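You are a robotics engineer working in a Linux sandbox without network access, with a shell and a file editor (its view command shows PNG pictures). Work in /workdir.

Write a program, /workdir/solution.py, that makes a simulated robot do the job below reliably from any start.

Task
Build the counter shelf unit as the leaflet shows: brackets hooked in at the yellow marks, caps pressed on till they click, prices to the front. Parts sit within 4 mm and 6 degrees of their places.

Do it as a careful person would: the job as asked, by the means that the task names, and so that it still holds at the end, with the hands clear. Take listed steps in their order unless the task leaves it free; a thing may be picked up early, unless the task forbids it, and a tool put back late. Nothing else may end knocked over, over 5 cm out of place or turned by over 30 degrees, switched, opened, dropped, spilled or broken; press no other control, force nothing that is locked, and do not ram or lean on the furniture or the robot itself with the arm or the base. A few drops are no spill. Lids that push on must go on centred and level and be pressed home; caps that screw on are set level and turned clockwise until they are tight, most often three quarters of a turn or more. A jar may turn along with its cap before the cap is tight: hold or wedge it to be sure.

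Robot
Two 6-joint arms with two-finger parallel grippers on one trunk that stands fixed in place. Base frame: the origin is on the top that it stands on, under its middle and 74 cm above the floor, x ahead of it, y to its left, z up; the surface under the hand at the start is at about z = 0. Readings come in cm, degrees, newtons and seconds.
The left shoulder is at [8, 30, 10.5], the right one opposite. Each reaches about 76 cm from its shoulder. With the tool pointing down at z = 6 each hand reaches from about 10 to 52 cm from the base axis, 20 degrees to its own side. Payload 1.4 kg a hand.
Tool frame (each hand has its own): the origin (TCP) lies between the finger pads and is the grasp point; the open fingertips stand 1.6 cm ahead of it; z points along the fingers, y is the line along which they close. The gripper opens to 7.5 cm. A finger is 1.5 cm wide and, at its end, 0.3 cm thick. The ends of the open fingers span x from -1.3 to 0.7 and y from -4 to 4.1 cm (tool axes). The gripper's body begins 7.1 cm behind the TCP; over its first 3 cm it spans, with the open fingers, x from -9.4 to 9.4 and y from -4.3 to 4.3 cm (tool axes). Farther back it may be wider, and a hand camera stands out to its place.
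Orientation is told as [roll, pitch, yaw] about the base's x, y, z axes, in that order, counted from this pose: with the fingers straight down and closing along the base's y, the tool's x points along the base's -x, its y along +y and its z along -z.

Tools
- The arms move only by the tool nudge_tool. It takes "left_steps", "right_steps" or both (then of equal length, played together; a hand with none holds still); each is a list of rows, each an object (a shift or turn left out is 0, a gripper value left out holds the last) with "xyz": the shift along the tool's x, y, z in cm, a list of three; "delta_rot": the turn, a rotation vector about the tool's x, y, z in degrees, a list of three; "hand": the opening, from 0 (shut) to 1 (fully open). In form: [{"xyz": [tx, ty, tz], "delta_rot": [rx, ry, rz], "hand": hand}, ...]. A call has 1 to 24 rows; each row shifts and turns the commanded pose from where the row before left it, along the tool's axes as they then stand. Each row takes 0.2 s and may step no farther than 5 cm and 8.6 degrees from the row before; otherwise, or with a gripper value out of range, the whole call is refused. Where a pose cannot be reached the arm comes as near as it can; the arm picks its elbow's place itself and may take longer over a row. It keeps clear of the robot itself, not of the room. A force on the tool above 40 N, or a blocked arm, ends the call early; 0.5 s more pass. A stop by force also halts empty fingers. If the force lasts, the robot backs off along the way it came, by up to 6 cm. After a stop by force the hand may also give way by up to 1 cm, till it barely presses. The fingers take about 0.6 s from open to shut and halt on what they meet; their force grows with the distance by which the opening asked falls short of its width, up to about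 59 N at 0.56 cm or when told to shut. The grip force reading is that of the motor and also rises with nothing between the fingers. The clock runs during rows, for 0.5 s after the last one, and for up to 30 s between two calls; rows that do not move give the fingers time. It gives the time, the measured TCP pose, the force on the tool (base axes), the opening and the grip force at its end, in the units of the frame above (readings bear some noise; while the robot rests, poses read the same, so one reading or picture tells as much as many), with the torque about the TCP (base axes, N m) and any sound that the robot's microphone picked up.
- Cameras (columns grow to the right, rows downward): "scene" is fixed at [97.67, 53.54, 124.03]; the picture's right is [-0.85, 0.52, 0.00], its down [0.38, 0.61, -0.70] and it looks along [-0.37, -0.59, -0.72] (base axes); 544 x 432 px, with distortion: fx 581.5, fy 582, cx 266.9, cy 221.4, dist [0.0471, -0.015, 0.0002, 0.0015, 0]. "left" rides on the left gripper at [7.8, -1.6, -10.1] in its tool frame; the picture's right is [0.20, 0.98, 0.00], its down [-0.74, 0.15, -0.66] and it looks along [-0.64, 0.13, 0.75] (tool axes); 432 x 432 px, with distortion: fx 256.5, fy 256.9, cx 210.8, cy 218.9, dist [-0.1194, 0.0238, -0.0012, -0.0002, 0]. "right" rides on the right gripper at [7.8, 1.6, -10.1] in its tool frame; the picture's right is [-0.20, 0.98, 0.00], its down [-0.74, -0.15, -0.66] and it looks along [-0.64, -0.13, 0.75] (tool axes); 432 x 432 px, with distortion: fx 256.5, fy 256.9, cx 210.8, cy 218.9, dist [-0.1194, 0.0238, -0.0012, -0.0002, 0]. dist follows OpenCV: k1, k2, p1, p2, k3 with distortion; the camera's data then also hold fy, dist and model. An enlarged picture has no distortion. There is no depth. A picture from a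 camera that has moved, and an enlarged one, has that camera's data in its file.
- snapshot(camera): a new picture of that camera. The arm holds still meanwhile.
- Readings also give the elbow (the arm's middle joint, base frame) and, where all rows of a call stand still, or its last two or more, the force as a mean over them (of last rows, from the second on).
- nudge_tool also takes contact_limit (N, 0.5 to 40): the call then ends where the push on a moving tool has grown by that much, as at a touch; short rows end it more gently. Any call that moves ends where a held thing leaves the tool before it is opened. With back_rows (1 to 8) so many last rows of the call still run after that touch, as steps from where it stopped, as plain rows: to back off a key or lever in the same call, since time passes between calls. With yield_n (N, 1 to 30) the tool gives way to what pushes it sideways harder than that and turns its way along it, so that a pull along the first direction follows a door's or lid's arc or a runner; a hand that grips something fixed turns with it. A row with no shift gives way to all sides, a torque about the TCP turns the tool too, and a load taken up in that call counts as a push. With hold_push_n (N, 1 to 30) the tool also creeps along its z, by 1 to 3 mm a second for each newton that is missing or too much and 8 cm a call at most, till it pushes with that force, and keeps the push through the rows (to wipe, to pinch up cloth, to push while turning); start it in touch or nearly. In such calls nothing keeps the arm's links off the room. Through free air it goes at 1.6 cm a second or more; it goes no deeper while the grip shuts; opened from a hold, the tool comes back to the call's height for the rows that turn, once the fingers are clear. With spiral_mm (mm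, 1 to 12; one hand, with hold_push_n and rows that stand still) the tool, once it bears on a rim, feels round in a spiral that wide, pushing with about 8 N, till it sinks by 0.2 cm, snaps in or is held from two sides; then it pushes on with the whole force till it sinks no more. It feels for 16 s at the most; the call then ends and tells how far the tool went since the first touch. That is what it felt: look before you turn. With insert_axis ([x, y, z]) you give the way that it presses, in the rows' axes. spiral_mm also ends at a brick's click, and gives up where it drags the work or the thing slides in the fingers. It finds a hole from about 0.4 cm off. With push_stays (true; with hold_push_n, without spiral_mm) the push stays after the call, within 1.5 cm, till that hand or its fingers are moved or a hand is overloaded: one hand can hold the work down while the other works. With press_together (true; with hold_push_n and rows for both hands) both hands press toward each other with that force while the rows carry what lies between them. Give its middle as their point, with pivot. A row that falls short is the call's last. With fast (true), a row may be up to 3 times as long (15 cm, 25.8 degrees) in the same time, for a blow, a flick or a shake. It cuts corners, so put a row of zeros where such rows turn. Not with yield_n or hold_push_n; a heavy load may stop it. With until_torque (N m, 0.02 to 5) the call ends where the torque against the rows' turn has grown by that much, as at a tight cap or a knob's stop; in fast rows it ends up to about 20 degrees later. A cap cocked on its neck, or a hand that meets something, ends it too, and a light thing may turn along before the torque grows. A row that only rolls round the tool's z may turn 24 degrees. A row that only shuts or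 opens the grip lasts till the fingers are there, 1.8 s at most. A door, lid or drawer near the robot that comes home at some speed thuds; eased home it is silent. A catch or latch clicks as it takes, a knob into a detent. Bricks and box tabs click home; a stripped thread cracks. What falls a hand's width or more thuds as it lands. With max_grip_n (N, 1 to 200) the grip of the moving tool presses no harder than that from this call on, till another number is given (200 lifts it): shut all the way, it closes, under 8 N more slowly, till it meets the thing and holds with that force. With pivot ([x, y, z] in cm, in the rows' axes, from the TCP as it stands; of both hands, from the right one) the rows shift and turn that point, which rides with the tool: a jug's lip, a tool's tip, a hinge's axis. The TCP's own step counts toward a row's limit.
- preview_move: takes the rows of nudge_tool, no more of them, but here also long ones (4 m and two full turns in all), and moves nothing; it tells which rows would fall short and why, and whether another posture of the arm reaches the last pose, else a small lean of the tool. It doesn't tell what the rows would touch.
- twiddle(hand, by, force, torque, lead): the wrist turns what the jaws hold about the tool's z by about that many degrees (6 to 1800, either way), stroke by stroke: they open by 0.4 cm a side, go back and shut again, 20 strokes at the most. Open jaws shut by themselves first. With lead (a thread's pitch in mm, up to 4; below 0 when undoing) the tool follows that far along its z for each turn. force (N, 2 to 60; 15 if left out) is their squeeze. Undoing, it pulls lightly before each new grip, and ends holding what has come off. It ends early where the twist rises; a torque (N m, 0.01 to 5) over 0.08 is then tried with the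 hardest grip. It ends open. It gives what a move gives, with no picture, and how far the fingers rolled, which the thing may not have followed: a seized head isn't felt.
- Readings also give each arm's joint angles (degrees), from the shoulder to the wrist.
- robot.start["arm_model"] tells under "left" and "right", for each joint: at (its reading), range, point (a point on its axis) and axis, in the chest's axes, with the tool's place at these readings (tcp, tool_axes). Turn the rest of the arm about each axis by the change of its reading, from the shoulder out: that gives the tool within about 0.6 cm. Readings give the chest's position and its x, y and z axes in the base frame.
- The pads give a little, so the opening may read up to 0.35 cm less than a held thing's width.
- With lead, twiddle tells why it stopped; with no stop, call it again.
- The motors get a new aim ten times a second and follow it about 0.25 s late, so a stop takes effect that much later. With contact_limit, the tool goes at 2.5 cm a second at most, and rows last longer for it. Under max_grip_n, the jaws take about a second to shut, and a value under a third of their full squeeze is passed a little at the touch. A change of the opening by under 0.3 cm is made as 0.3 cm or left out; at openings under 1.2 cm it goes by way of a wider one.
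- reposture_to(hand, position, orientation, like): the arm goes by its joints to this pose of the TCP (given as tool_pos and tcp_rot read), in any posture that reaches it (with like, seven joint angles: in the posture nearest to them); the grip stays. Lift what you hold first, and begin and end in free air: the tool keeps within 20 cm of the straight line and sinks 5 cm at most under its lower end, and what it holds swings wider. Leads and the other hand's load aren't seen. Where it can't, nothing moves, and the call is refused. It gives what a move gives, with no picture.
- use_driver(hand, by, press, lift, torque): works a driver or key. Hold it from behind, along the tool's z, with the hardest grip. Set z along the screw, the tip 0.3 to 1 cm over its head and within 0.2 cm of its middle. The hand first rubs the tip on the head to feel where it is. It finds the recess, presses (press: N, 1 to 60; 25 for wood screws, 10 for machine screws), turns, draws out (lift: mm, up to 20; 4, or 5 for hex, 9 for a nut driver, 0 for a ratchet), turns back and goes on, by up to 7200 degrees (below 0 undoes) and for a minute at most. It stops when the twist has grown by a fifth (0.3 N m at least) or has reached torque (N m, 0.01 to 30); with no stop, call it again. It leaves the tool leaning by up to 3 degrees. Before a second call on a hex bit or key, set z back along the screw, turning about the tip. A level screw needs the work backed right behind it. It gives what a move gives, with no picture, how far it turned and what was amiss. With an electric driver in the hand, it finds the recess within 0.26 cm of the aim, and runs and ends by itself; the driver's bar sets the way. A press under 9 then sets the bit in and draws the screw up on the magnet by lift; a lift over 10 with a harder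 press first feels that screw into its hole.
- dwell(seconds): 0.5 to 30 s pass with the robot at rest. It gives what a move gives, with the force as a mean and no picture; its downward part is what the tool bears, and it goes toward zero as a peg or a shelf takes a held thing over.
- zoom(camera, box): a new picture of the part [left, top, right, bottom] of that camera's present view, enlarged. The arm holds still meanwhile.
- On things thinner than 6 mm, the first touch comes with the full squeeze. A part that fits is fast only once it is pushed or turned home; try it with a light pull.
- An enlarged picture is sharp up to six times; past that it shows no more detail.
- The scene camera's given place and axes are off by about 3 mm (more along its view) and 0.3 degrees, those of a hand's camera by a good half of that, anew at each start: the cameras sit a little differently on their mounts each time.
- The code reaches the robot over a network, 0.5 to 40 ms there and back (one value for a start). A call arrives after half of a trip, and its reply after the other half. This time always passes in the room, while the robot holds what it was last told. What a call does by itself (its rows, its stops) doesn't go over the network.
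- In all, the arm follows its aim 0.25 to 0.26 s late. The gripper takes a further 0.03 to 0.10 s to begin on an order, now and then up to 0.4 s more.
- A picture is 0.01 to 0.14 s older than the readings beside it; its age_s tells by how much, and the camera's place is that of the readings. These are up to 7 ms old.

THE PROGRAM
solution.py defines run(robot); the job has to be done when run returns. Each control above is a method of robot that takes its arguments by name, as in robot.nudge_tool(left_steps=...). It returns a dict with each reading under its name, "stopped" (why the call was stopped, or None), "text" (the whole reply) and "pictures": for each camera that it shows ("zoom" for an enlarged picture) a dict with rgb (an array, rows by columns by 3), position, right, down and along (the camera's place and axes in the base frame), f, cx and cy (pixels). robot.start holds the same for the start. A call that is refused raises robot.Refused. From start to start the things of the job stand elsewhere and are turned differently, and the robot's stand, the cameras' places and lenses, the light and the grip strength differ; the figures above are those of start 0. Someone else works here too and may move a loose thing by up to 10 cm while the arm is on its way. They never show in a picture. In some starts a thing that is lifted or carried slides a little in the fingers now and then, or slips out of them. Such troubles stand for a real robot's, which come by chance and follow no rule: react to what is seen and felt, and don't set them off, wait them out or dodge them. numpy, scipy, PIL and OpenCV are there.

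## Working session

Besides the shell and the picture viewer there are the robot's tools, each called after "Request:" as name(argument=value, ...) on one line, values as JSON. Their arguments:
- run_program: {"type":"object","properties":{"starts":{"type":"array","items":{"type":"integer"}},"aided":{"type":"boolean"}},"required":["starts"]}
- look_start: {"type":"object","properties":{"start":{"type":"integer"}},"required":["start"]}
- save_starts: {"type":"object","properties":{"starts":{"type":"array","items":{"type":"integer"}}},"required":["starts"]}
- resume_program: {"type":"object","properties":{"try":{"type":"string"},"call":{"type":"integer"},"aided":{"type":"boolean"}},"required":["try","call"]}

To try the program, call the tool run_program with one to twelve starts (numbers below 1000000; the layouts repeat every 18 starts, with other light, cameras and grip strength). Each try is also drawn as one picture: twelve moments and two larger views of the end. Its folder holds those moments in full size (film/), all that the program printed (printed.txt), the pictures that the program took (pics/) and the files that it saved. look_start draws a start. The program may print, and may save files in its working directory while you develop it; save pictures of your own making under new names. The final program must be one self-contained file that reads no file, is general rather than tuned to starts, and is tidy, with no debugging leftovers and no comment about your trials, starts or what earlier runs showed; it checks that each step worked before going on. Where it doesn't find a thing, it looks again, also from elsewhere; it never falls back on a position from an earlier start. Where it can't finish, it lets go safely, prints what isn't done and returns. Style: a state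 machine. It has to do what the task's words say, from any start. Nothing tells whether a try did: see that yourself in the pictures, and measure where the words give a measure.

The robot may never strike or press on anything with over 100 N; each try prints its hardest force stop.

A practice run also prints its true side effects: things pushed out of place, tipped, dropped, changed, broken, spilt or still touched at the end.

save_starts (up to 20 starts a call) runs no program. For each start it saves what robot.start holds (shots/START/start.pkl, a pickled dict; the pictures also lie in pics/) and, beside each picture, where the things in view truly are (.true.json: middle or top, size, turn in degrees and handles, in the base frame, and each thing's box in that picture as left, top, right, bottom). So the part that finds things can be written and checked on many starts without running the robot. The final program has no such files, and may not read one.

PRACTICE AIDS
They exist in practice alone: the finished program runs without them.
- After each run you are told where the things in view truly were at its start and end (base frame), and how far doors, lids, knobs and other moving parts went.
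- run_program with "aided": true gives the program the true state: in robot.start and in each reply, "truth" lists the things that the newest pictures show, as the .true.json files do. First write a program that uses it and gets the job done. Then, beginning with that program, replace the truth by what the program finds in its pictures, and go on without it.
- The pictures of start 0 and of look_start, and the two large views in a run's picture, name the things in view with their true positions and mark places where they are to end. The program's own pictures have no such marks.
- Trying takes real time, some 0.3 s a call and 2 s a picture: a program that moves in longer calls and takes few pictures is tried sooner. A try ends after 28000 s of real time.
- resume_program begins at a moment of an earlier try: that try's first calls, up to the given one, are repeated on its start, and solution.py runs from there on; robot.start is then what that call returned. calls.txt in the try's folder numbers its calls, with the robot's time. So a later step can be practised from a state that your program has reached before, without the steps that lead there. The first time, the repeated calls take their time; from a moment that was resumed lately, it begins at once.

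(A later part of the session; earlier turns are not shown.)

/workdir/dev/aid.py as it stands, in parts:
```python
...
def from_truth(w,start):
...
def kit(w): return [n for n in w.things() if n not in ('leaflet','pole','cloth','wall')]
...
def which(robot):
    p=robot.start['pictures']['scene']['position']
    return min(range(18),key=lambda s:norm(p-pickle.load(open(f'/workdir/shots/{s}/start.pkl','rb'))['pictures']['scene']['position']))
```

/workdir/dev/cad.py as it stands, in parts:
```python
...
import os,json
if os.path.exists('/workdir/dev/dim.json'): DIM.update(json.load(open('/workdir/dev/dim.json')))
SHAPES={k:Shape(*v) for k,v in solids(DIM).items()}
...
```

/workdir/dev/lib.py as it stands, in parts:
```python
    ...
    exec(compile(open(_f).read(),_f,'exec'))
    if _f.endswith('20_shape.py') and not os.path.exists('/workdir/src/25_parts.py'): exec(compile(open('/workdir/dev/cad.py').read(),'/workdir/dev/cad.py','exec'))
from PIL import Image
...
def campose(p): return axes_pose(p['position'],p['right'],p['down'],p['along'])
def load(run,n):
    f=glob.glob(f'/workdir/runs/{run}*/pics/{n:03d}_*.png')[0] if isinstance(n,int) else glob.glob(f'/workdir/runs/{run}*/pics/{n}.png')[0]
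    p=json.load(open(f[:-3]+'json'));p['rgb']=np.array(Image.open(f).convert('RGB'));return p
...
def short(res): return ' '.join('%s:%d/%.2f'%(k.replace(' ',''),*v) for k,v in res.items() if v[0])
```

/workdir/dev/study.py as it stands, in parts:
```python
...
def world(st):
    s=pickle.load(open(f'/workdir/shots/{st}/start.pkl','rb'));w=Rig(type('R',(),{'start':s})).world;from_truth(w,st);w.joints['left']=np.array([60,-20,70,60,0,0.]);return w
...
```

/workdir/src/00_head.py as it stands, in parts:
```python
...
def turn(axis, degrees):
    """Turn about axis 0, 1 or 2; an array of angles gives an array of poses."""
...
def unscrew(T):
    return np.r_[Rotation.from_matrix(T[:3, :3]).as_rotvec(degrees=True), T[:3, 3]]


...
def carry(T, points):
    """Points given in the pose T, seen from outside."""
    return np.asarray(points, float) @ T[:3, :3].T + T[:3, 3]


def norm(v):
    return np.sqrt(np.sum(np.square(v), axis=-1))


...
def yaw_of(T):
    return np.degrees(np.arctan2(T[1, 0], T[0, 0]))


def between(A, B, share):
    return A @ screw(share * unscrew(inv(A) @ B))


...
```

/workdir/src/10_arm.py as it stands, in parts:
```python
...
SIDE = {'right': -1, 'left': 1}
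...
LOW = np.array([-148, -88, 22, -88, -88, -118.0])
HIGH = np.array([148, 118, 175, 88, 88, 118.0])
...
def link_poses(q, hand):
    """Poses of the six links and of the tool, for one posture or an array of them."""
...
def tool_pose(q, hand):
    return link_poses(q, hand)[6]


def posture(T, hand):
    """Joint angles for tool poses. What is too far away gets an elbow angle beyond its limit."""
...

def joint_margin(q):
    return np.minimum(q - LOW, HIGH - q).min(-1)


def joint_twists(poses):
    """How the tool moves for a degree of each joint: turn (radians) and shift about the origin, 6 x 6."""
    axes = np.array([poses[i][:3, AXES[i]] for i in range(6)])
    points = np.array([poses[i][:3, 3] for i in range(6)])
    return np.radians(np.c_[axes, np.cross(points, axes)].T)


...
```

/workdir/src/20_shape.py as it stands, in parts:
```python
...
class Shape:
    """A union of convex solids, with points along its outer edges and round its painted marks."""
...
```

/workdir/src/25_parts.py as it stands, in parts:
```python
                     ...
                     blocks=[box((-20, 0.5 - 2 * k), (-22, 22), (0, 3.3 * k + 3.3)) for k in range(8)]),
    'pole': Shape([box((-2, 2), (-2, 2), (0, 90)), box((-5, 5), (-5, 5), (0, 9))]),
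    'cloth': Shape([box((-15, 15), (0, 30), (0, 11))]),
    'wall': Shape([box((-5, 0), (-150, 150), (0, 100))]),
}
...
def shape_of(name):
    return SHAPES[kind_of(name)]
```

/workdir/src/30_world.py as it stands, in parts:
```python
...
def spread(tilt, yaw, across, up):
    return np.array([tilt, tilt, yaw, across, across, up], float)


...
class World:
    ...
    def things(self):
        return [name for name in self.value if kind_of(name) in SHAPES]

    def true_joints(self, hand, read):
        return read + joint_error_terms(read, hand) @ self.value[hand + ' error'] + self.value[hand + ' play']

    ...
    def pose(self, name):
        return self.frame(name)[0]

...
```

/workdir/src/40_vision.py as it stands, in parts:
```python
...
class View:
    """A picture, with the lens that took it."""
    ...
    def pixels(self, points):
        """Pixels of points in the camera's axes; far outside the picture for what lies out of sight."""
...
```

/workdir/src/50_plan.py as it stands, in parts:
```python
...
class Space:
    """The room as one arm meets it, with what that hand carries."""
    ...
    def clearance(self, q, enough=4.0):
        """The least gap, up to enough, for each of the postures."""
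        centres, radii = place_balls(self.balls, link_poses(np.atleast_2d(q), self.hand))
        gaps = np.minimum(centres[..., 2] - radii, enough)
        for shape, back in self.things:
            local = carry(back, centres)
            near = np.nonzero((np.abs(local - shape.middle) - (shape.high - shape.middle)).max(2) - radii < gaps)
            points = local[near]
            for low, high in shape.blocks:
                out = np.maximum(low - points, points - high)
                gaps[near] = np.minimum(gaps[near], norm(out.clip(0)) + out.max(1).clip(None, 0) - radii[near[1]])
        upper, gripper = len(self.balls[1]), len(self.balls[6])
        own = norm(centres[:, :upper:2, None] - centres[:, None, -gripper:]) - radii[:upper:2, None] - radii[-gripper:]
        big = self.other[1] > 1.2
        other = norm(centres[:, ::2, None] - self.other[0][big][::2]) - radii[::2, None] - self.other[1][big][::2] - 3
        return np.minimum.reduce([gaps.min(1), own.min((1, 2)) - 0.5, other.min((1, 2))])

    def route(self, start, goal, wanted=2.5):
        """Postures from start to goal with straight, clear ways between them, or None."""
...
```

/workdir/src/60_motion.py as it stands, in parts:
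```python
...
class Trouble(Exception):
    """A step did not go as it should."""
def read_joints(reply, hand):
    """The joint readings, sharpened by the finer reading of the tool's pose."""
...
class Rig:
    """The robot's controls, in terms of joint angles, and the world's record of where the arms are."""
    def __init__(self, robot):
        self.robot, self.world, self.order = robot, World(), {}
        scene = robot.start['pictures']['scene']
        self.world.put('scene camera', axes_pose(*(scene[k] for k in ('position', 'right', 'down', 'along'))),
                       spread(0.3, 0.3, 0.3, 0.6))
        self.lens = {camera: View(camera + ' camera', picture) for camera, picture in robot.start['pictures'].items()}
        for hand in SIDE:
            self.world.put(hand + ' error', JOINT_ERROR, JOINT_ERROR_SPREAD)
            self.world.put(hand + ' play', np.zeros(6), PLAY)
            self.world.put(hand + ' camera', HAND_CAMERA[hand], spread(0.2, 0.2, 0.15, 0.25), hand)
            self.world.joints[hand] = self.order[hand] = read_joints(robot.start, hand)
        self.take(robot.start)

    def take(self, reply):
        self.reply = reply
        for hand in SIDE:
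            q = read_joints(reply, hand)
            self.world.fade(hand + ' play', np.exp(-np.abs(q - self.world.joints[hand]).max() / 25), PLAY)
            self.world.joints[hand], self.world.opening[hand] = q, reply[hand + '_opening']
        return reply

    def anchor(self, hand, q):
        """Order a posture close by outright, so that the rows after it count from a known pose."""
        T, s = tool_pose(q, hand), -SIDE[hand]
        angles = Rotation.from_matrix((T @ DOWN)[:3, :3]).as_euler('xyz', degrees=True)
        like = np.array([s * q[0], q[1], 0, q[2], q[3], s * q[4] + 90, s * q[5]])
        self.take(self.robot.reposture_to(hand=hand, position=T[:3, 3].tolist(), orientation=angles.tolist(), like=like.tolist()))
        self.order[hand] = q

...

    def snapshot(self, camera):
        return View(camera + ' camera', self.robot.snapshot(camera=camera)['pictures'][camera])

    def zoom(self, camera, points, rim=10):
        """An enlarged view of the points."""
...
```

View /workdir/tmp/a.png

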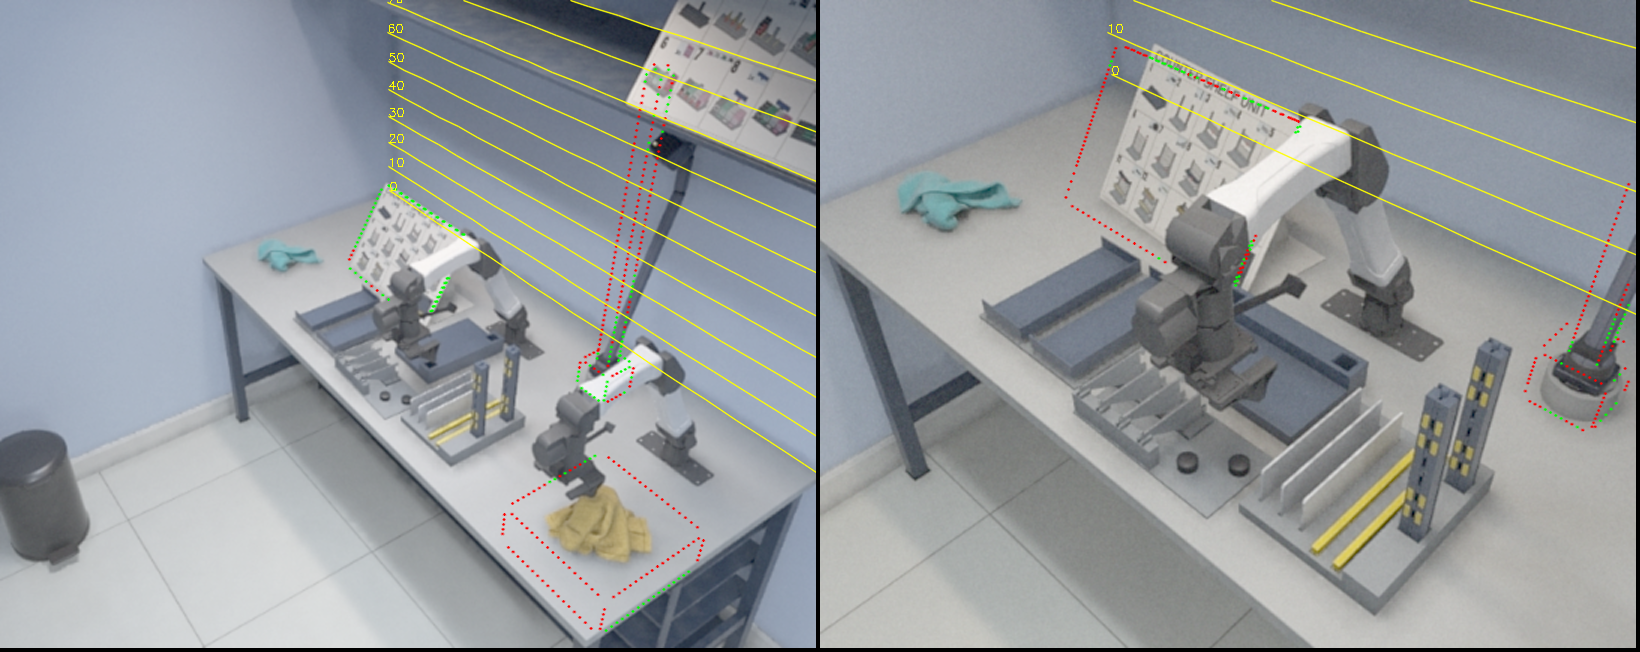

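```bash
cd /workdir && python - <<'E'
s=open('src/25_parts.py').read()
s=s.replace("""Shape([box((-2, 2), (-2, 2), (0, 90)), box((-5, 5), (-5, 5), (0, 9))])""","""Shape([box((-12, 2), (-2, 2), (0, 90)), box((-5, 5), (-5, 5), (0, 9))])""")
s=s.replace("""Shape([box((-5, 0), (-150, 150), (0, 100))])""","""Shape([box((-5, 0), (-150, 150), (0, 100)), box((0, 32), (-150, 150), (58, 100))])""")
open('src/25_parts.py','w').write(s)
s=open('src/10_arm.py').read()
s=s.replace("""def joint_margin(q):
    return np.minimum(q - LOW, HIGH - q).min(-1)
""","""def joint_margin(q):
    \"\"\"Degrees left to the nearest joint limit; a wrist close to the first joint's axis counts as one.\"\"\"
    a, b, c = np.moveaxis(np.radians(np.cumsum(q[..., 1:4], -1)), -1, 0)
    out = 2 + 26.4 * np.sin(a) + 24.5 * np.sin(b) - 6 * np.cos(b) + 7.4 * np.sin(c)
    return np.minimum(np.minimum(q - LOW, HIGH - q).min(-1), 3 * (out - 2.5))
""")
open('src/10_arm.py','w').write(s)
s=open('src/50_plan.py').read()
s=s.replace("""        return np.minimum.reduce([gaps.min(1), own.min((1, 2)) - 0.5, other.min((1, 2))])""","""        return np.minimum.reduce([gaps.min(1), own.min((1, 2)) - 0.5, other.min((1, 2)), joint_margin(np.atleast_2d(q)) / 2])""")
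open('src/50_plan.py','w').write(s)
s=open('src/60_motion.py').read()
a=s.index('    def anchor');b=s.index('    def snapshot')
s=s[:a]+'''    def true_joints(self, hand):
        return self.world.true_joints(hand, self.world.joints[hand])

    def anchor(self, hand, q):
        """Order a posture close by outright, so that the rows after it count from a known pose."""
        T, s = tool_pose(q, hand), -SIDE[hand]
        angles = Rotation.from_matrix((T @ DOWN)[:3, :3]).as_euler('xyz', degrees=True)
        like = np.array([s * q[0], q[1], 0, q[2], q[3], s * q[4] + 90, s * q[5]])
        self.take(self.robot.reposture_to(hand=hand, position=T[:3, 3].tolist(), orientation=angles.tolist(), like=like.tolist()))
        self.order[hand] = q

    def play(self, hand, postures, **options):
        """One row for each of the ordered postures."""
        for k in range(0, len(postures), 24):
            batch = np.clip(postures[k:k + 24], LOW + 0.3, HIGH - 0.3)
            poses = tool_pose(np.vstack([self.order[hand], batch]), hand)
            steps = [unscrew(inv(a) @ b).tolist() for a, b in zip(poses, poses[1:])]
            rows = [{'delta_rot': step[:3], 'xyz': step[3:]} for step in steps]
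            self.take(self.robot.nudge_tool(**{hand + '_steps': rows}, **options))
            self.order[hand] = batch[-1]
            if self.reply['stopped']:
                raise Trouble(f'the {hand} arm was stopped: {self.reply["stopped"]}')

    def follow(self, hand, path, pace=1.0):
        """Order the postures of a path, in rows of at most pace times 3 cm and 7 degrees."""
        path = [self.order[hand], *path]
        fine = np.concatenate([np.linspace(a, b, int(np.abs(b - a).max() * 2) + 2) for a, b in zip(path, path[1:])])
        poses = tool_pose(fine, hand)
        turns = np.degrees(norm((poses[1:, :3, :3] - poses[:-1, :3, :3]).reshape(-1, 9)) / np.sqrt(2))
        lengths = np.maximum.reduce([norm(np.diff(poses[:, :3, 3], axis=0)) / 3, turns / 7, np.abs(np.diff(fine, axis=0)).max(1) / 8])
        rows = np.r_[0, np.cumsum(lengths / pace + 1e-9)]
        times = np.linspace(0, rows[-1], int(rows[-1]) + 2)[1:]
        self.play(hand, np.stack([np.interp(times, rows, column) for column in fine.T], 1))

    def drive(self, hand, path, pace=1.0, free=True):
        """Take the arm through true postures, ordering each joint ahead by its sag and its friction."""
        last, orders = self.world.joints[hand], []
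        for q in path:
            aim = q + q - self.world.true_joints(hand, q)
            aim = aim + q - self.world.true_joints(hand, aim)
            self.sense[hand] = np.where(np.abs(aim - last) > 0.04, np.sign(aim - last), self.sense[hand])
            lead = self.sag[hand] + self.friction[hand] * self.sense[hand]
            orders += [last + lead, aim + lead]
            last = aim
        self.follow(hand, orders, pace)
        if free:
            self.sag[hand] = self.sag[hand] + last - self.world.joints[hand]

    def grip(self, hand, opening):
        rows = [{'hand': float(opening / 7.5)}] * 3
        self.take(self.robot.nudge_tool(**{hand + '_steps': rows}))

'''+s[b:]
s=s.replace("""        scene = robot.start['pictures']['scene']
""","""        self.sag, self.sense = ({hand: np.zeros(6) for hand in SIDE} for _ in range(2))
        self.friction = {hand: np.array([0.2, 0.45, 0.4, 0.3, 0.5, 0.15]) for hand in SIDE}
        scene = robot.start['pictures']['scene']
""")
open('src/60_motion.py','w').write(s)
E
cat >> dev/aid.py <<'E'
class Logged:
    def __init__(s,robot): s.r=robot;s.start=robot.start;s.Refused=robot.Refused;s.log=[];s.rig=None;s.n=0
    def __getattr__(s,k):
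        def f(**kw):
            s.n+=1;r=getattr(s.r,k)(**kw);s.log.append((k,kw,{a:b for a,b in r.items() if a not in('pictures','text')}));return r
        return f
def boot(robot):
    st=which(robot);robot=Logged(robot);rig=Rig(robot);w=rig.world;from_truth(w,st);robot.orders=[]
    play=rig.play
    def logged(h,p,**k):
        try: play(h,p,**k)
        finally: robot.orders.append((h,rig.order[h].copy(),rig.sense[h].copy(),robot.log[-1][2]))
    rig.play=logged
    for h in SIDE:
        rig.anchor(h,w.joints[h]+(0,-6,0,0,0,0));rig.follow(h,[np.array([0,-20,70,60,0,0.])])
    rig.follow('left',[np.array([40,-20,70,60,0,0.])])
    h='right';names=[n for n in kit(w) if n[:3] not in('cap','she')]
    fit(w,[rig.zoom('scene',carry(w.pose(n),shape_of(n).bounds)) for n in ('base','rack','tray')],names)
    for q in ([0,10,60,80,0,0],[15,0,70,70,-30,60],[-20,15,60,70,40,-70],[0,-10,85,60,10,100]):
        rig.drive(h,Space(w,h).route(rig.true_joints(h),np.array(q,float)));fit(w,[rig.snapshot(h)],names,48)
    return rig,w
def goto(rig,h,T,**k):
    q=posture(T,h);assert joint_margin(q)>0,q
    rig.drive(h,Space(rig.world,h,**k).route(rig.true_joints(h),q))
def line(rig,h,T,pace=.5,free=True,pivot=np.eye(4)):
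    A=rig.world.pose(h)@pivot;rig.drive(h,[posture(between(A,T@pivot,s)@inv(pivot),h) for s in np.linspace(0,1,9)[1:]],pace,free)
def wrench(rig,h): return np.r_[rig.reply[h+'_contact_force'],rig.reply[h+'_ft_torque']]
E
cat > solution.py <<'E'
import sys;sys.path.insert(0,'/workdir/dev')
from aid import *
def run(robot):
    rig,w=boot(robot)
    try: go(rig,w)
    finally: pickle.dump(rig.robot.orders,open('o.pkl','wb'))
def go(rig,w):
    h='right';B=w.pose('base');G=at(-6.24,0,4.5)@turn(2,90)@DOWN
    goto(rig,h,at(z=4)@B@G)
    for k in range(3): line(rig,h,at(z=4)@B@G);print('settle',unscrew(inv(at(z=4)@B@G)@w.pose(h)))
    print(short(fit(w,[rig.snapshot(h)],['base'])))
    line(rig,h,B@G);rig.grip(h,0);print('opening',w.opening[h],wrench(rig,h))
    def look(n,guess):
        w.put(n,guess,spread(0,6,1,0));v=rig.zoom('scene',carry(guess,shape_of(n).bounds));r=fit(w,[v],[n]+[m for m in w.things() if w.parent[m]==n],48);T=w.pose(n);return '%.2f %.2f %.1f (%.2f)'%(T[0,3],T[1,3],yaw_of(T),r[n][1])
    def flat(T): return at(*T[:2,3])@turn(2,yaw_of(T))
    last=B
    for dx,dy,a,up in [(-2,0,0,0),(-5,0,0,0),(-6,0,15,0),(-6,0,30,0),(-6,0,45,0),(-6,0,45,1.5),(-6,0,60,1.5),(-6,0,75,1.5),(-6,0,90,1.5),(-6,0,90,0),(-9,-2,90,0),(-12,-2,90,0),(-5,-2,90,0)]:
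        N=at(dx,dy,up)@B@turn(2,a)
        rig.drive(h,[posture(between(last,N,s)@G,h) for s in np.linspace(0,1,6)[1:]],.4,False);last=N
        A=w.pose(h)@inv(G);print('aim %.2f %.2f %.1f'%(N[0,3],N[1,3],yaw_of(N)),'hand',unscrew(A),'seen',look('base',flat(A)),wrench(rig,h),w.opening[h])
    rig.drive(h,[rig.true_joints(h)],.4,False);rig.grip(h,7.5);line(rig,h,at(z=6)@w.pose(h));rig.grip(h,0)
    for n,P,d in (('tray',at(-2.6,-3,1.8)@turn(2,90)@turn(0,-15)@DOWN,(4,0,0)),('rack',at(0,-11.5,2.4)@turn(0,15)@DOWN,(0,4,0)),('board',at(0,13.3,1.8)@turn(0,-15)@DOWN,(0,-4,0))):
        T=w.pose(n)@P;print(n,look(n,w.pose(n)),posture(T,h),Space(w,h).clearance(posture(T,h)))
        goto(rig,h,T@at(z=-7));line(rig,h,T@at(z=-7));line(rig,h,T@at(z=-1));line(rig,h,T);line(rig,h,at(*d)@T,.3,False);print(w.pose(h)[:3,3]-T[:3,3],wrench(rig,h))
        line(rig,h,T@at(z=-6));print(look(n,at(*np.multiply(d,.7))@w.pose(n)))
E
```

```text
(no output)
```

Request:
run_program(starts=[0], aided=true)

```text
start 0: the program crashed; ended at 130 s after 55 calls; force stops 0; side effects: none; picture: runs/011_start0/film.png
truly, at the start (base frame, cm): shelf unit base middle [32.8, -36.5, 2.6], turned 90.0 degrees; slotted upright middle [43.5, -1.8, 13.9], turned 90.0 degrees; slotted upright middle [33.5, -1.8, 13.9], turned 90.0 degrees; back panel middle [41.5, -18.9, 3.9], turned 180.0 degrees; back panel middle [41.5, -15.6, 3.9], turned 180.0 degrees; back panel middle [41.5, -12.3, 3.9], turned 180.0 degrees; shelf bracket middle [50.9, -48.2, 3.5], turned 90.0 degrees; shelf bracket middle [50.9, -44.0, 3.5], turned 90.0 degrees; small shelf middle [41.5, -71.7, 2.3], turned 180.0 degrees; price rail middle [41.5, -9.0, 1.7], turned -180.0 degrees; shelf bracket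 middle [50.9, -39.8, 3.5], turned 90.0 degrees; shelf bracket middle [50.9, -35.6, 3.5], turned 90.0 degrees; small shelf middle [41.5, -59.3, 2.3], turned -180.0 degrees; price rail middle [41.5, -5.8, 1.7], turned -180.0 degrees; post cap middle [52.5, -31.6, 1.3], turned 1.0 degrees; post cap middle [47.6, -26.4, 1.3], turned -16.0 degrees
truly, at the end (base frame, cm): shelf unit base middle [22.4, -43.9, 2.6], turned 37.0 degrees; slotted upright middle [43.5, -1.7, 13.9], turned 90.0 degrees; slotted upright middle [33.5, -1.7, 13.9], turned 90.0 degrees; back panel middle [41.4, -18.8, 3.9], turned 180.0 degrees; back panel middle [41.4, -15.5, 3.9], turned 180.0 degrees; back panel middle [41.5, -12.2, 3.9], turned 180.0 degrees; shelf bracket middle [50.9, -48.2, 3.5], turned 90.0 degrees; shelf bracket middle [50.9, -44.0, 3.5], turned 90.0 degrees; small shelf middle [43.1, -74.7, 2.3], turned -177.0 degrees; price rail middle [41.5, -8.9, 1.7], turned 180.0 degrees; shelf bracket middle [50.9, -39.8, 3.5], turned 90.0 degrees; shelf bracket middle [50.9, -35.6, 3.5], turned 90.0 degrees; small shelf middle [42.3, -62.3, 2.3], turned -177.0 degrees; price rail middle [41.5, -5.7, 1.7], turned 180.0 degrees; post cap middle [52.5, -31.6, 1.3], turned 1.0 degrees; post cap middle [47.6, -26.4, 1.3], turned -16.0 degrees
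0.99
opening 4.48 [ 1.9   0.9   0.7   0.08  0.76 -0.06]
aim 30.80 -36.49 0.0 hand [ -0.38  -3.24  -0.16  32.68 -36.75   0.43] seen 32.46 -36.59 -0.2 (0.63) [ 9.   -1.5  -2.    0.12  1.26 -0.32] 4.48
aim 27.80 -36.49 0.0 hand [ -0.39  -6.19   1.53  31.46 -36.31   0.73] seen 30.91 -36.12 1.6 (0.55) [11.2  -1.    0.7  -0.17  1.07 -0.1 ] 4.48
aim 26.80 -36.49 15.0 hand [  3.04  -5.13  11.84  28.96 -35.5    0.58] seen 27.80 -35.66 11.5 (0.65) [10.2   9.2   0.4  -0.61  1.09 -0.4 ] 4.48
aim 26.80 -36.49 30.0 hand [  5.21  -4.97   8.09  28.42 -36.59   0.56] seen 27.63 -36.99 5.9 (0.60) [ 9.4  13.7   3.5  -0.71  1.1   1.13] 4.48
aim 26.80 -36.49 45.0 hand [  7.3   -3.37   0.29  27.13 -38.83   0.28] seen 26.85 -38.84 1.2 (0.98) [ 9.5  13.9   3.9  -0.33  1.33  0.71] 4.56
aim 26.80 -36.49 45.0 hand [  7.25  -1.54  -1.77  25.9  -39.4    0.05] seen 25.87 -39.53 -1.0 (1.00) [  5.6    3.9  -15.3   -0.01   0.31   0.3 ] 4.56
aim 26.80 -36.49 60.0 hand [  5.74  -5.28 -83.67  19.68 -45.7    0.22] seen 20.71 -45.90 -75.8 (0.99) [  3.7   -3.   -17.     0.32  -0.11   1.91] 4.79
aim 26.80 -36.49 75.0 hand [  2.06  -2.72 -82.66  19.12 -44.89   0.72] seen 17.37 -45.93 -70.5 (0.59) [  2.5   -2.4  -12.7    0.53  -0.1    2.05] 4.98
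Traceback (most recent call last):
  File "solution.py", line 5, in run
    try: go(rig,w)
         ~~^^^^^^^
  File "solution.py", line 19, in go
    rig.drive(h,[posture(between(last,N,s)@G,h) for s in np.linspace(0,1,6)[1:]],.4,False);last=N
    ~~~~~~~~~^^^^^^^^^^^^^^^^^^^^^^^^^^^^^^^^^^^^^^^^^^^^^^^^^^^^^^^^^^^^^^^^^^^^^^^^^^^^^
  File "/workdir/src/60_motion.py", line 88, in drive
    self.follow(hand, orders, pace)
    ~~~~~~~~~~~^^^^^^^^^^^^^^^^^^^^
  File "/workdir/src/60_motion.py", line 76, in follow
    self.play(hand, np.stack([np.interp(times, rows, column) for column in fine.T], 1))
    ~~~~~~~~~^^^^^^^^^^^^^^^^^^^^^^^^^^^^^^^^^^^^^^^^^^^^^^^^^^^^^^^^^^^^^^^^^^^^^^^^^^
  File "/workdir/dev/aid.py", line 43, in logged
    try: play(h,p,**k)
         ~~~~^^^^^^^^^
  File "/workdir/src/60_motion.py", line 65, in play
    raise Trouble(f'the {hand} arm was stopped: {self.reply["stopped"]}')
lib.Trouble: the right arm was stopped: stopped in row 24 (right hand): the held thing left the tool; the commanded pose is now the measured one
```

```bash
cd /workdir/dev && head -5 ../runs/011_start0/printed.txt; cat > t.py <<'E'
from lib import *
import sys
O=pickle.load(open(glob.glob(f'../runs/{sys.argv[1]}*/o.pkl')[0],'rb'))
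X=[];Y=[]
for h,o,s,r in O:
    j,sg=r[h+'_joint angles'],-SIDE[h];q=np.array([sg*j[0],j[1],j[3],j[4],sg*(j[5]-90),sg*j[6]]);f=read_joints(r,h)
    P=link_poses(f,h);J=np.degrees(joint_twists(P));F=np.array(r[h+'_contact_force']);M=np.array(r[h+'_ft_torque'])+np.cross(P[6][:3,3]/100,F)
    tau=J[:3].T@M+J[3:].T@F/100
    print(h[0],q-f,o-f,s.astype(int),tau)
E
python t.py 011
```

```text
settle [-0.19  0.39 -0.31  0.08  0.15  0.02]
settle [-0.1  -0.19 -0.13  0.    0.19  0.06]
settle [-0.69 -0.19 -0.04 -0.1   0.18  0.22]
base:159/0.99
opening 4.48 [ 1.9   0.9   0.7   0.08  0.76 -0.06]
r [ 0.   -0.02  0.13 -0.01 -0.   -0.06] [ 0.3  -0.12 -0.47 -0.51  0.3   0.04] [0 0 0 0 0 0] [-0.    0.26  0.24  0.08  0.02  0.01]
l [ 0.01  0.05 -0.21  0.16  0.01 -0.04] [ 0.71 -0.55 -0.41 -0.64  0.61  0.56] [0 0 0 0 0 0] [ 0.15  0.33  0.47  0.29 -0.08  0.  ]
l [ 0.02 -0.04  0.03  0.01 -0.06 -0.03] [ 0.62  0.16 -0.07 -0.19  0.34 -0.13] [0 0 0 0 0 0] [-0.27 -0.25 -0.48 -0.33  0.14 -0.01]
r [ 0.02 -0.06  0.1  -0.04  0.01  0.04] [ 0.12  0.08 -0.2   0.28  0.01 -0.01] [ 1  1 -1  1  1  1] [-0.08  0.26  0.3   0.18  0.02 -0.03]
r [-0.   -0.06  0.16 -0.15 -0.01  0.09] [ 0.71 -0.78  1.08 -1.52 -0.14  1.15] [ 1 -1  1 -1 -1  1] [-0.35 -0.48 -0.49 -0.16 -0.01  0.03]
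r [-0.01  0.11 -0.04  0.02  0.02  0.05] [-0.38  0.7  -0.37 -0.38  0.32 -0.53] [-1  1 -1 -1  1 -1] [ 0.1  -0.15  0.04  0.15  0.01 -0.  ]
r [ 0.02  0.07 -0.04  0.05  0.04 -0.02] [ 0.16 -0.76  0.84 -0.53 -0.2   0.23] [ 1 -1  1 -1 -1  1] [-0.02  0.   -0.45 -0.42 -0.    0.08]
r [ 0.03 -0.03  0.08  0.03  0.02  0.06] [-0.52 -0.46  0.81  0.07 -0.18 -0.89] [-1 -1  1  1 -1 -1] [ 0.02 -0.24 -0.63 -0.33  0.04 -0.02]
r [-0.04 -0.09  0.08 -0.02  0.02 -0.03] [-0.57 -0.23  0.53 -0.02  0.4  -0.63] [-1 -1  1  1  1 -1] [-0.05 -0.08 -0.4  -0.26  0.1  -0.05]
r [ 0.01  0.01  0.01 -0.04 -0.07 -0.05] [-0.36  0.09  0.19 -0.13 -0.41 -0.29] [-1 -1  1  1 -1 -1] [-0.   -0.19 -0.55 -0.28  0.08 -0.01]
r [-0.02 -0.02  0.    0.01 -0.03  0.02] [-0.49  0.68 -0.86 -0.3  -0.28 -0.07] [-1  1 -1  1 -1  1] [-0.31  0.26  0.41  0.05  0.23 -0.  ]
r [-0.02 -0.02  0.05 -0.1  -0.02 -0.12] [-0.22  0.18  0.5  -0.54  0.21 -0.04] [-1  1  1 -1  1  1] [-0.01 -0.13 -0.28 -0.12  0.03 -0.02]
r [ 0.07 -0.01  0.02  0.06  0.03  0.07] [-0.17 -1.43  1.    3.52 -0.8  -0.47] [-1 -1  1  1 -1 -1] [-0.03  1.1  -1.1  -0.9   0.01 -0.07]
r [-0.06  0.02 -0.01  0.03 -0.04 -0.09] [-1.21 -2.05  0.94  7.16 -0.35  0.16] [-1 -1  1  1 -1 -1] [ 0.43  0.25 -2.58 -1.67  0.24 -0.4 ]
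r [ 0.03 -0.05  0.02 -0.04  0.    0.01] [-1.15 -0.79  0.66  3.64  4.98  0.21] [-1 -1  1  1  1 -1] [ 1.81  0.39 -1.43 -0.93 -1.06 -0.08]
r [-0.11  0.02 -0.07  0.04 -0.06 -0.06] [-3.72 -0.08  0.24  1.59  7.11  1.84] [-1  1 -1 -1  1 -1] [ 4.02 -0.   -1.37 -0.29 -1.64 -1.55]
r [ 0.06 -0.01 -0.04 -0.01 -0.01  0.06] [-2.92  0.22  0.28 -1.6   8.36  1.66] [-1  1 -1 -1  1 -1] [ 3.6   0.32 -0.57  0.5  -1.85 -0.95]
r [ 0.04  0.05 -0.13  0.1   0.02  0.09] [-1.02 -1.47 -2.75  1.1   7.42  1.59] [-1 -1 -1  1  1 -1] [ 1.36  2.29  3.21 -0.38 -1.11 -0.49]
r [ 0.03  0.09  0.01 -0.04 -0.05  0.03] [ -2.97   0.29  -2.55   7.26   4.65 157.23] [-1  1 -1 -1  1 -1] [ 1.89  2.09  2.51 -1.37 -0.61 -2.04]
r [ 0.06 -0.05 -0.   -0.    0.03  0.06] [-10.12   3.9   -4.24   2.55   1.47 153.76] [-1  1 -1 -1  1 -1] [ 1.98  1.58  1.88 -1.04 -0.66 -2.16]
r [ 0.   -0.04  0.03 -0.02  0.04  0.01] [-5.84 -0.17  0.74 -6.6  -4.93 77.46] [-1  1 -1 -1  1 -1] [-0.01 -0.01  0.15  0.23 -0.1   0.03]
```

```bash
cd /workdir && cat > solution.py <<'E'
import sys;sys.path.insert(0,'/workdir/dev')
from aid import *
def run(robot):
    rig,w=boot(robot)
    try: go(rig,w)
    finally: pickle.dump(rig.robot.orders,open('o.pkl','wb'))
def raw(r,h='right'):
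    j,sg=r[h+'_joint angles'],-SIDE[h];return np.array([sg*j[0],j[1],j[3],j[4],sg*(j[5]-90),sg*j[6]])
def go(rig,w):
    h='right';names=[n for n in kit(w) if n[:3] not in('cap','she')]
    rig.drive(h,[np.array([10,20,60,80,0,0.])]);print(rig.reply['text']);print(rig.robot.preview_move(right_steps=[{'xyz':[0,0,0.1]}]))
    out=[];o=rig.order[h].copy()
    for k in range(22):
        q=o+np.array([max(k-5,0)*.15,0,0,0,0,0]);rig.play(h,[q]);r=rig.reply;s=rig.robot.snapshot(camera=h);out.append((q,r,s))
        print(k,'%.2f'%(q-o)[0],raw(r)-o,w.joints[h]-o,r[h+'_tool_pos'])
    print({k:v for k,v in s.items() if k!='pictures'})
    pickle.dump((w,out),open('g.pkl','wb'))
E
```

```text
(no output)
```

Request:
run_program(starts=[0], aided=true)

```text
start 0: the program ran to its end; ended at 45 s after 62 calls; force stops 0; side effects: none; picture: runs/012_start0/film.png
truly, at the start (base frame, cm): shelf unit base middle [32.8, -36.5, 2.6], turned 90.0 degrees; slotted upright middle [43.5, -1.8, 13.9], turned 90.0 degrees; slotted upright middle [33.5, -1.8, 13.9], turned 90.0 degrees; back panel middle [41.5, -18.9, 3.9], turned 180.0 degrees; back panel middle [41.5, -15.6, 3.9], turned 180.0 degrees; back panel middle [41.5, -12.3, 3.9], turned 180.0 degrees; shelf bracket middle [50.9, -48.2, 3.5], turned 90.0 degrees; shelf bracket middle [50.9, -44.0, 3.5], turned 90.0 degrees; small shelf middle [41.5, -71.7, 2.3], turned 180.0 degrees; price rail middle [41.5, -9.0, 1.7], turned -180.0 degrees; shelf bracket middle [50.9, -39.8, 3.5], turned 90.0 degrees; shelf bracket middle [50.9, -35.6, 3.5], turned 90.0 degrees; small shelf middle [41.5, -59.3, 2.3], turned -180.0 degrees; price rail middle [41.5, -5.8, 1.7], turned -180.0 degrees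; post cap middle [52.5, -31.6, 1.3], turned 1.0 degrees; post cap middle [47.6, -26.4, 1.3], turned -16.0 degrees
truly, at the end (base frame, cm): shelf unit base middle [32.8, -36.5, 2.6], turned 90.0 degrees; slotted upright middle [43.5, -1.8, 13.9], turned 90.0 degrees; slotted upright middle [33.5, -1.8, 13.9], turned 90.0 degrees; back panel middle [41.5, -18.9, 3.9], turned 180.0 degrees; back panel middle [41.5, -15.6, 3.9], turned 180.0 degrees; back panel middle [41.5, -12.3, 3.9], turned 180.0 degrees; shelf bracket middle [50.9, -48.2, 3.5], turned 90.0 degrees; shelf bracket middle [50.9, -44.0, 3.5], turned 90.0 degrees; small shelf middle [41.5, -71.7, 2.3], turned 180.0 degrees; price rail middle [41.5, -9.0, 1.7], turned -180.0 degrees; shelf bracket middle [50.9, -39.8, 3.5], turned 90.0 degrees; shelf bracket middle [50.9, -35.6, 3.5], turned 90.0 degrees; small shelf middle [41.5, -59.3, 2.3], turned -180.0 degrees; price rail middle [41.5, -5.8, 1.7], turned -180.0 degrees; post cap middle [52.5, -31.6, 1.3], turned 1.0 degrees; post cap middle [47.6, -26.4, 1.3], turned -16.0 degrees
.14]
19 2.10 [ 1.62 -0.91  1.09 -0.78  0.15 -0.01] [ 1.62 -0.9   1.11 -0.79  0.13 -0.04] [42.94, -22.15, 21.13]
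20 2.25 [ 1.82 -0.81  0.89 -0.68  0.15 -0.01] [ 1.85 -0.82  0.99 -0.76  0.14 -0.02] [42.94, -22.0, 21.13]
21 2.40 [ 1.92 -0.71  0.89 -0.68  0.05 -0.01] [ 1.96 -0.72  0.87 -0.63  0.15 -0.01] [42.92, -21.93, 21.12]
{'stopped': None, 'text': 'taken', 'taken': '', 'truth': [{'name': 'shelf unit base', 'centre': [32.8, -36.5, 2.6], 'size': [27.0, 17.0, 5.1], 'yaw': 90.0, 'tilt': 0, 'foot_top_z': [0.0, 5.1]}, {'name': 'slotted upright', 'centre': [43.5, -1.8, 13.9], 'size': [2.8, 2.6, 26.9], 'yaw': 90.0, 'tilt': 0, 'foot_top_z': [0.4, 27.3]}, {'name': 'slotted upright', 'centre': [33.5, -1.8, 13.9], 'size': [2.8, 2.6, 26.9], 'yaw': 90.0, 'tilt': 0, 'foot_top_z': [0.4, 27.3]}, {'name': 'back panel', 'centre': [41.5, -18.9, 3.9], 'size': [20.4, 0.3, 7.0], 'yaw': 180.0, 'tilt': 0, 'foot_top_z': [0.4, 7.4]}, {'name': 'back panel', 'centre': [41.5, -15.6, 3.9], 'size': [20.4, 0.3, 7.0], 'yaw': 180.0, 'tilt': 0, 'foot_top_z': [0.4, 7.4]}, {'name': 'back panel', 'centre': [41.5, -12.3, 3.9], 'size': [20.4, 0.3, 7.0], 'yaw': 180.0, 'tilt': 0, 'foot_top_z': [0.4, 7.4]}, {'name': 'shelf bracket', 'centre': [50.9, -48.2, 3.5], 'size': [0.3, 12.1, 5.8], 'yaw': 90.0, 'tilt': 0, 'foot_top_z': [0.6, 6.4]}, {'name': 'shelf bracket', 'centre': [50.9, -44.0, 3.5], 'size': [0.3, 12.1, 5.8], 'yaw': 90.0, 'tilt': 0, 'foot_top_z': [0.6, 6.4]}, {'name': 'small shelf', 'centre': [41.5, -71.7, 2.3], 'size': [24.8, 10.2, 3.3], 'yaw': 180.0, 'tilt': 0, 'foot_top_z': [0.6, 3.9]}, {'name': 'price rail', 'centre': [41.5, -9.0, 1.7], 'size': [23.6, 1.0, 2.6], 'yaw': -180.0, 'tilt': 0, 'foot_top_z': [0.4, 3.0]}, {'name': 'shelf bracket', 'centre': [50.9, -39.8, 3.5], 'size': [0.3, 12.1, 5.8], 'yaw': 90.0, 'tilt': 0, 'foot_top_z': [0.6, 6.4]}, {'name': 'shelf bracket', 'centre': [50.9, -35.6, 3.5], 'size': [0.3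, 12.1, 5.8], 'yaw': 90.0, 'tilt': 0, 'foot_top_z': [0.6, 6.4]}, {'name': 'small shelf', 'centre': [41.5, -59.3, 2.3], 'size': [24.8, 10.2, 3.3], 'yaw': -180.0, 'tilt': 0, 'foot_top_z': [0.6, 3.9]}, {'name': 'price rail', 'centre': [41.5, -5.8, 1.7], 'size': [23.6, 1.0, 2.6], 'yaw': -180.0, 'tilt': 0, 'foot_top_z': [0.4, 3.0]}, {'name': 'post cap', 'centre': [52.5, -31.6, 1.3], 'size': [3.0, 3.0, 1.6], 'yaw': 1.0, 'tilt': 0, 'foot_top_z': [0.5, 2.1]}, {'name': 'post cap', 'centre': [47.6, -26.4, 1.3], 'size': [3.0, 3.0, 1.6], 'yaw': -16.0, 'tilt': 0, 'foot_top_z': [0.5, 2.1]}]}
```

```bash
cd /workdir/dev && head -22 ../runs/012_start0/printed.txt | cut -c1-220; cat > t.py <<'E'
from aid import *
w,out=pickle.load(open('../runs/012_start0/g.pkl','rb'))
g=lambda s:cv2.cvtColor(s['pictures']['right']['rgb'],cv2.COLOR_RGB2GRAY)
a=g(out[0][2]);m=np.zeros_like(a);m[20:190,20:410]=1;p0=cv2.goodFeaturesToTrack(a,80,.03,8,mask=m)
v=View('right camera',out[0][2]['pictures']['right']);K=np.array([[256.5,0,210.8],[0,256.9,218.9],[0,0,1]])
q0=read_joints(out[0][1],'right');C0=tool_pose(q0,'right')@HAND_CAMERA['right'];d=np.c_[cv2.undistortPoints(p0,K,v.dist)[:,0],np.ones(len(p0))]@C0[:3,:3].T;P=C0[:3,3]+d*((2-C0[2,3])/d[:,2:])
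for q,r,s in out:
    p1,st,e=cv2.calcOpticalFlowPyrLK(a,g(s),p0,None,winSize=(15,15));f=read_joints(r,'right')
    pred=v.pixels(carry(inv(tool_pose(f,'right')@HAND_CAMERA['right']),P))-p0[:,0]
    pc=v.pixels(carry(inv(campose(s['pictures']['right'])),P))-p0[:,0]
    print('%.2f'%(q-out[0][0])[0],f-q0,'seen',np.median((p1-p0)[:,0],0),'read',np.median(pred,0),'cam',np.median(pc,0),r['right_tool_pos'])
E
python t.py
```

```text
time_s: 28.6
left_tool_pos: [28.29, 48.48, 43.26]
left_tcp_rot: [0.4, -69.8, 39.3]
left_contact_force: [0.5, 0.0, 0.0]
left_ft_torque: [0.03, 0.0, -0.01]
left_opening: 7.49
left_grasp_force: 0.1
left_joint angles: [-39.5, -19.9, 0.0, 69.8, 60.2, 90.3, -0.1]
left_elbow: [0.59, 25.6, 35.3]
right_tool_pos: [43.2, -23.45, 21.12]
right_tcp_rot: [0.5, -18.8, 10.7]
right_contact_force: [-1.1, 0.6, -1.5]
right_ft_torque: [-0.01, -0.06, -0.01]
right_opening: 7.49
right_grasp_force: 0.0
right_joint angles: [9.7, 20.0, 0.0, 60.4, 80.8, 89.2, -0.9]
right_elbow: [16.91, -28.11, 35.31]
right joints allow a turn about the tool's z of: [120.0, -120.0]
chest position: [0.02, -0.01, 10.5]
chest axes: [[1.0, 0.0, 0.0], [0.0, 1.0, 0.0], [0.0, 0.0, 1.0]]
{'stopped': None, 'text': 'every row is in reach', 'every row is in reach': '', 'truth': [{'name': 'shelf unit base', 'centre': [32.8, -36.5, 2.6], 'size': [27.0, 17.0, 5.1], 'yaw': 90.0, 'tilt': 0, 'foot_top_z': [0.0, 5
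0 0.00 [-0.28 -0.91  1.09 -0.78  0.55  0.29] [-0.23 -0.89  1.09 -0.8   0.54  0.29] [43.2, -23.44, 21.13]
0.00 [0. 0. 0. 0. 0. 0.] seen [0. 0.] read [0. 0.] cam [-0.7   0.17] [43.2, -23.44, 21.13]
0.00 [0. 0. 0. 0. 0. 0.] seen [-0.05 -0.03] read [0. 0.] cam [-0.73  0.14] [43.2, -23.44, 21.13]
0.00 [0. 0. 0. 0. 0. 0.] seen [-0.09  0.04] read [0. 0.] cam [-0.76  0.12] [43.2, -23.44, 21.13]
0.00 [ 0.02  0.   -0.01  0.    0.    0.01] seen [-0.17 -0.08] read [-0.08  0.01] cam [-0.86  0.1 ] [43.2, -23.43, 21.13]
0.00 [ 0.01  0.04 -0.09  0.04  0.    0.01] seen [-0.2  -0.09] read [-0.08 -0.11] cam [-0.88  0.02] [43.21, -23.43, 21.14]
0.00 [ 0.01  0.04 -0.09  0.04  0.    0.01] seen [-0.35 -0.49] read [-0.08 -0.11] cam [-0.92  0.  ] [43.21, -23.43, 21.14]
0.15 [ 0.04 -0.03  0.02  0.01  0.01  0.03] seen [-0.34 -0.1 ] read [-0.1   0.08] cam [-0.98  0.26] [43.18, -23.42, 21.14]
0.30 [ 0.21  0.06 -0.08  0.02 -0.1   0.01] seen [-2.33  0.18] read [-2.02  0.1 ] cam [-2.96  0.16] [43.19, -23.27, 21.13]
0.45 [ 0.45 -0.02  0.    0.02 -0.12 -0.05] seen [-4.05  0.28] read [-3.7   0.19] cam [-4.46  0.26] [43.13, -23.12, 21.14]
0.60 [ 0.6   0.02 -0.03  0.01 -0.1   0.  ] seen [-5.1   0.14] read [-4.67  0.18] cam [-5.48  0.24] [43.13, -23.02, 21.13]
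0.75 [ 0.62  0.04 -0.08  0.05 -0.32 -0.36] seen [-6.44 -0.07] read [-6.13 -0.09] cam [-6.77 -0.16] [43.12, -22.97, 21.14]
0.90 [ 0.74 -0.02  0.03  0.   -0.32 -0.34] seen [-7.39  0.04] read [-6.85  0.06] cam [-7.59  0.29] [43.09, -22.9, 21.13]
1.05 [ 0.89  0.   -0.01  0.01 -0.3  -0.29] seen [-8.6 -0.1] read [-7.82  0.06] cam [-8.91  0.22] [43.08, -22.8, 21.13]
1.20 [ 1.08 -0.   -0.02  0.03 -0.3  -0.31] seen [-9.92  0.33] read [-9.11  0.03] cam [-10.02   0.13] [43.05, -22.68, 21.14]
1.35 [ 1.28  0.03 -0.07  0.05 -0.4  -0.31] seen [-11.42   0.24] read [-11.05   0.14] cam [-11.49   0.2 ] [43.03, -22.52, 21.14]
1.50 [ 1.4   0.03 -0.01 -0.01 -0.4  -0.28] seen [-12.5    0.37] read [-11.88   0.23] cam [-12.59   0.27] [43.02, -22.44, 21.12]
1.65 [ 1.53 -0.01 -0.01  0.03 -0.42 -0.35] seen [-13.5    0.05] read [-12.84   0.17] cam [-13.67   0.08] [42.98, -22.36, 21.14]
1.80 [ 1.58  0.03 -0.03  0.02 -0.43 -0.39] seen [-14.37   0.01] read [-13.33   0.06] cam [-14.3    0.17] [42.99, -22.32, 21.13]
1.95 [ 1.73 -0.02  0.    0.03 -0.42 -0.35] seen [-15.27   0.31] read [-14.21   0.18] cam [-15.51   0.43] [42.95, -22.23, 21.14]
2.10 [ 1.85 -0.01  0.02  0.   -0.41 -0.33] seen [-16.11   0.62] read [-15.     0.21] cam [-16.12   0.4 ] [42.94, -22.15, 21.13]
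2.25 [ 2.08  0.07 -0.1   0.04 -0.4  -0.31] seen [-17.85   0.48] read [-16.6    0.02] cam [-17.63   0.17] [42.94, -22.0, 21.13]
2.40 [ 2.19  0.17 -0.23  0.17 -0.4  -0.3 ] seen [-18.62   0.98] read [-17.2    0.38] cam [-18.29   0.19] [42.92, -21.93, 21.12]
```

```bash
cd /workdir && cat > solution.py <<'E'
import sys;sys.path.insert(0,'/workdir/dev')
from aid import *
def run(robot):
    rig=Rig(robot);w=rig.world;rng=np.random.default_rng(0);out=[]
    for h in SIDE:
        rig.anchor(h,w.joints[h]+(0,-6,0,0,0,0));rig.follow(h,[np.array([0,-20,70,60,0,0.])])
    D=np.array([.4,.7,.7,.6,.6,.5])
    for h,q0 in (('right',np.array([0,-10,72,76,-24,-26.])),('left',np.array([-5,50,50,0,20,3.]))):
        rig.follow(h,[q0])
        for mode in range(6):
            for rep in range(8):
                s=rng.choice([-1,1],6);rig.follow(h,[q0-s*3,q0],1 if mode else .2)
                if mode==2: rig.play(h,[q0+D*s*a for a in (2,-1.7,1.4,-1.2,1,-.8,.6,-.4,0)])
                if mode==3: rig.play(h,[q0+D*s*a for a in np.repeat((1.5,-1.3,1.1,-.9,.7,-.5,0),2)])
                if mode==4: rig.play(h,[q0+D*s*a for a in (1,1,1,0)])
                if mode==5: rig.play(h,[q0+D*s*a for a in (.6,-.6)*6+(0,)])
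                out.append((h,mode,s,w.joints[h]-q0,tool_pose(w.joints[h],h)[:3,3]-tool_pose(q0,h)[:3,3]))
        for a in list(np.arange(0,3,.15))+list(np.arange(3,0,-.15)):
            rig.play(h,[q0+a]);out.append((h,9,a,w.joints[h]-q0,0))
    pickle.dump(out,open('g.pkl','wb'))
E
```

```text
(no output)
```

Request:
run_program(starts=[0], aided=true)

```text
start 0: the program crashed; ended at 250 s after 150 calls; force stops 0; side effects: none; picture: runs/013_start0/film.png
truly, at the start (base frame, cm): shelf unit base middle [32.8, -36.5, 2.6], turned 90.0 degrees; slotted upright middle [43.5, -1.8, 13.9], turned 90.0 degrees; slotted upright middle [33.5, -1.8, 13.9], turned 90.0 degrees; back panel middle [41.5, -18.9, 3.9], turned 180.0 degrees; back panel middle [41.5, -15.6, 3.9], turned 180.0 degrees; back panel middle [41.5, -12.3, 3.9], turned 180.0 degrees; shelf bracket middle [50.9, -48.2, 3.5], turned 90.0 degrees; shelf bracket middle [50.9, -44.0, 3.5], turned 90.0 degrees; small shelf middle [41.5, -71.7, 2.3], turned 180.0 degrees; price rail middle [41.5, -9.0, 1.7], turned -180.0 degrees; shelf bracket middle [50.9, -39.8, 3.5], turned 90.0 degrees; shelf bracket middle [50.9, -35.6, 3.5], turned 90.0 degrees; small shelf middle [41.5, -59.3, 2.3], turned -180.0 degrees; price rail middle [41.5, -5.8, 1.7], turned -180.0 degrees; post cap middle [52.5, -31.6, 1.3], turned 1.0 degrees; post cap middle [47.6, -26.4, 1.3], turned -16.0 degrees
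truly, at the end (base frame, cm): shelf unit base middle [32.8, -36.5, 2.6], turned 90.0 degrees; slotted upright middle [43.5, -1.8, 13.9], turned 90.0 degrees; slotted upright middle [33.5, -1.8, 13.9], turned 90.0 degrees; back panel middle [41.5, -18.9, 3.9], turned 180.0 degrees; back panel middle [41.5, -15.6, 3.9], turned 180.0 degrees; back panel middle [41.5, -12.3, 3.9], turned 180.0 degrees; shelf bracket middle [50.9, -48.2, 3.5], turned 90.0 degrees; shelf bracket middle [50.9, -44.0, 3.5], turned 90.0 degrees; small shelf middle [41.5, -71.7, 2.3], turned 180.0 degrees; price rail middle [41.5, -9.0, 1.7], turned -180.0 degrees; shelf bracket middle [50.9, -39.8, 3.5], turned 90.0 degrees; shelf bracket middle [50.9, -35.6, 3.5], turned 90.0 degrees; small shelf middle [41.5, -59.3, 2.3], turned -180.0 degrees; price rail middle [41.5, -5.8, 1.7], turned -180.0 degrees; post cap middle [52.5, -31.6, 1.3], turned 1.0 degrees; post cap middle [47.6, -26.4, 1.3], turned -16.0 degrees
Traceback (most recent call last):
  File "solution.py", line 13, in run
    if mode==2: rig.play(h,[q0+D*s*a for a in (2,-1.7,1.4,-1.2,1,-.8,.6,-.4,0)])
                ~~~~~~~~^^^^^^^^^^^^^^^^^^^^^^^^^^^^^^^^^^^^^^^^^^^^^^^^^^^^^^^^
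  File "/workdir/src/60_motion.py", line 62, in play
    self.take(self.robot.nudge_tool(**{hand + '_steps': rows}, **options))
              ~~~~~~~~~~~~~~~~~~~~~^^^^^^^^^^^^^^^^^^^^^^^^^^^^^^^^^^^^^^
Refused: row 2 steps farther than a row can; nothing moved
```

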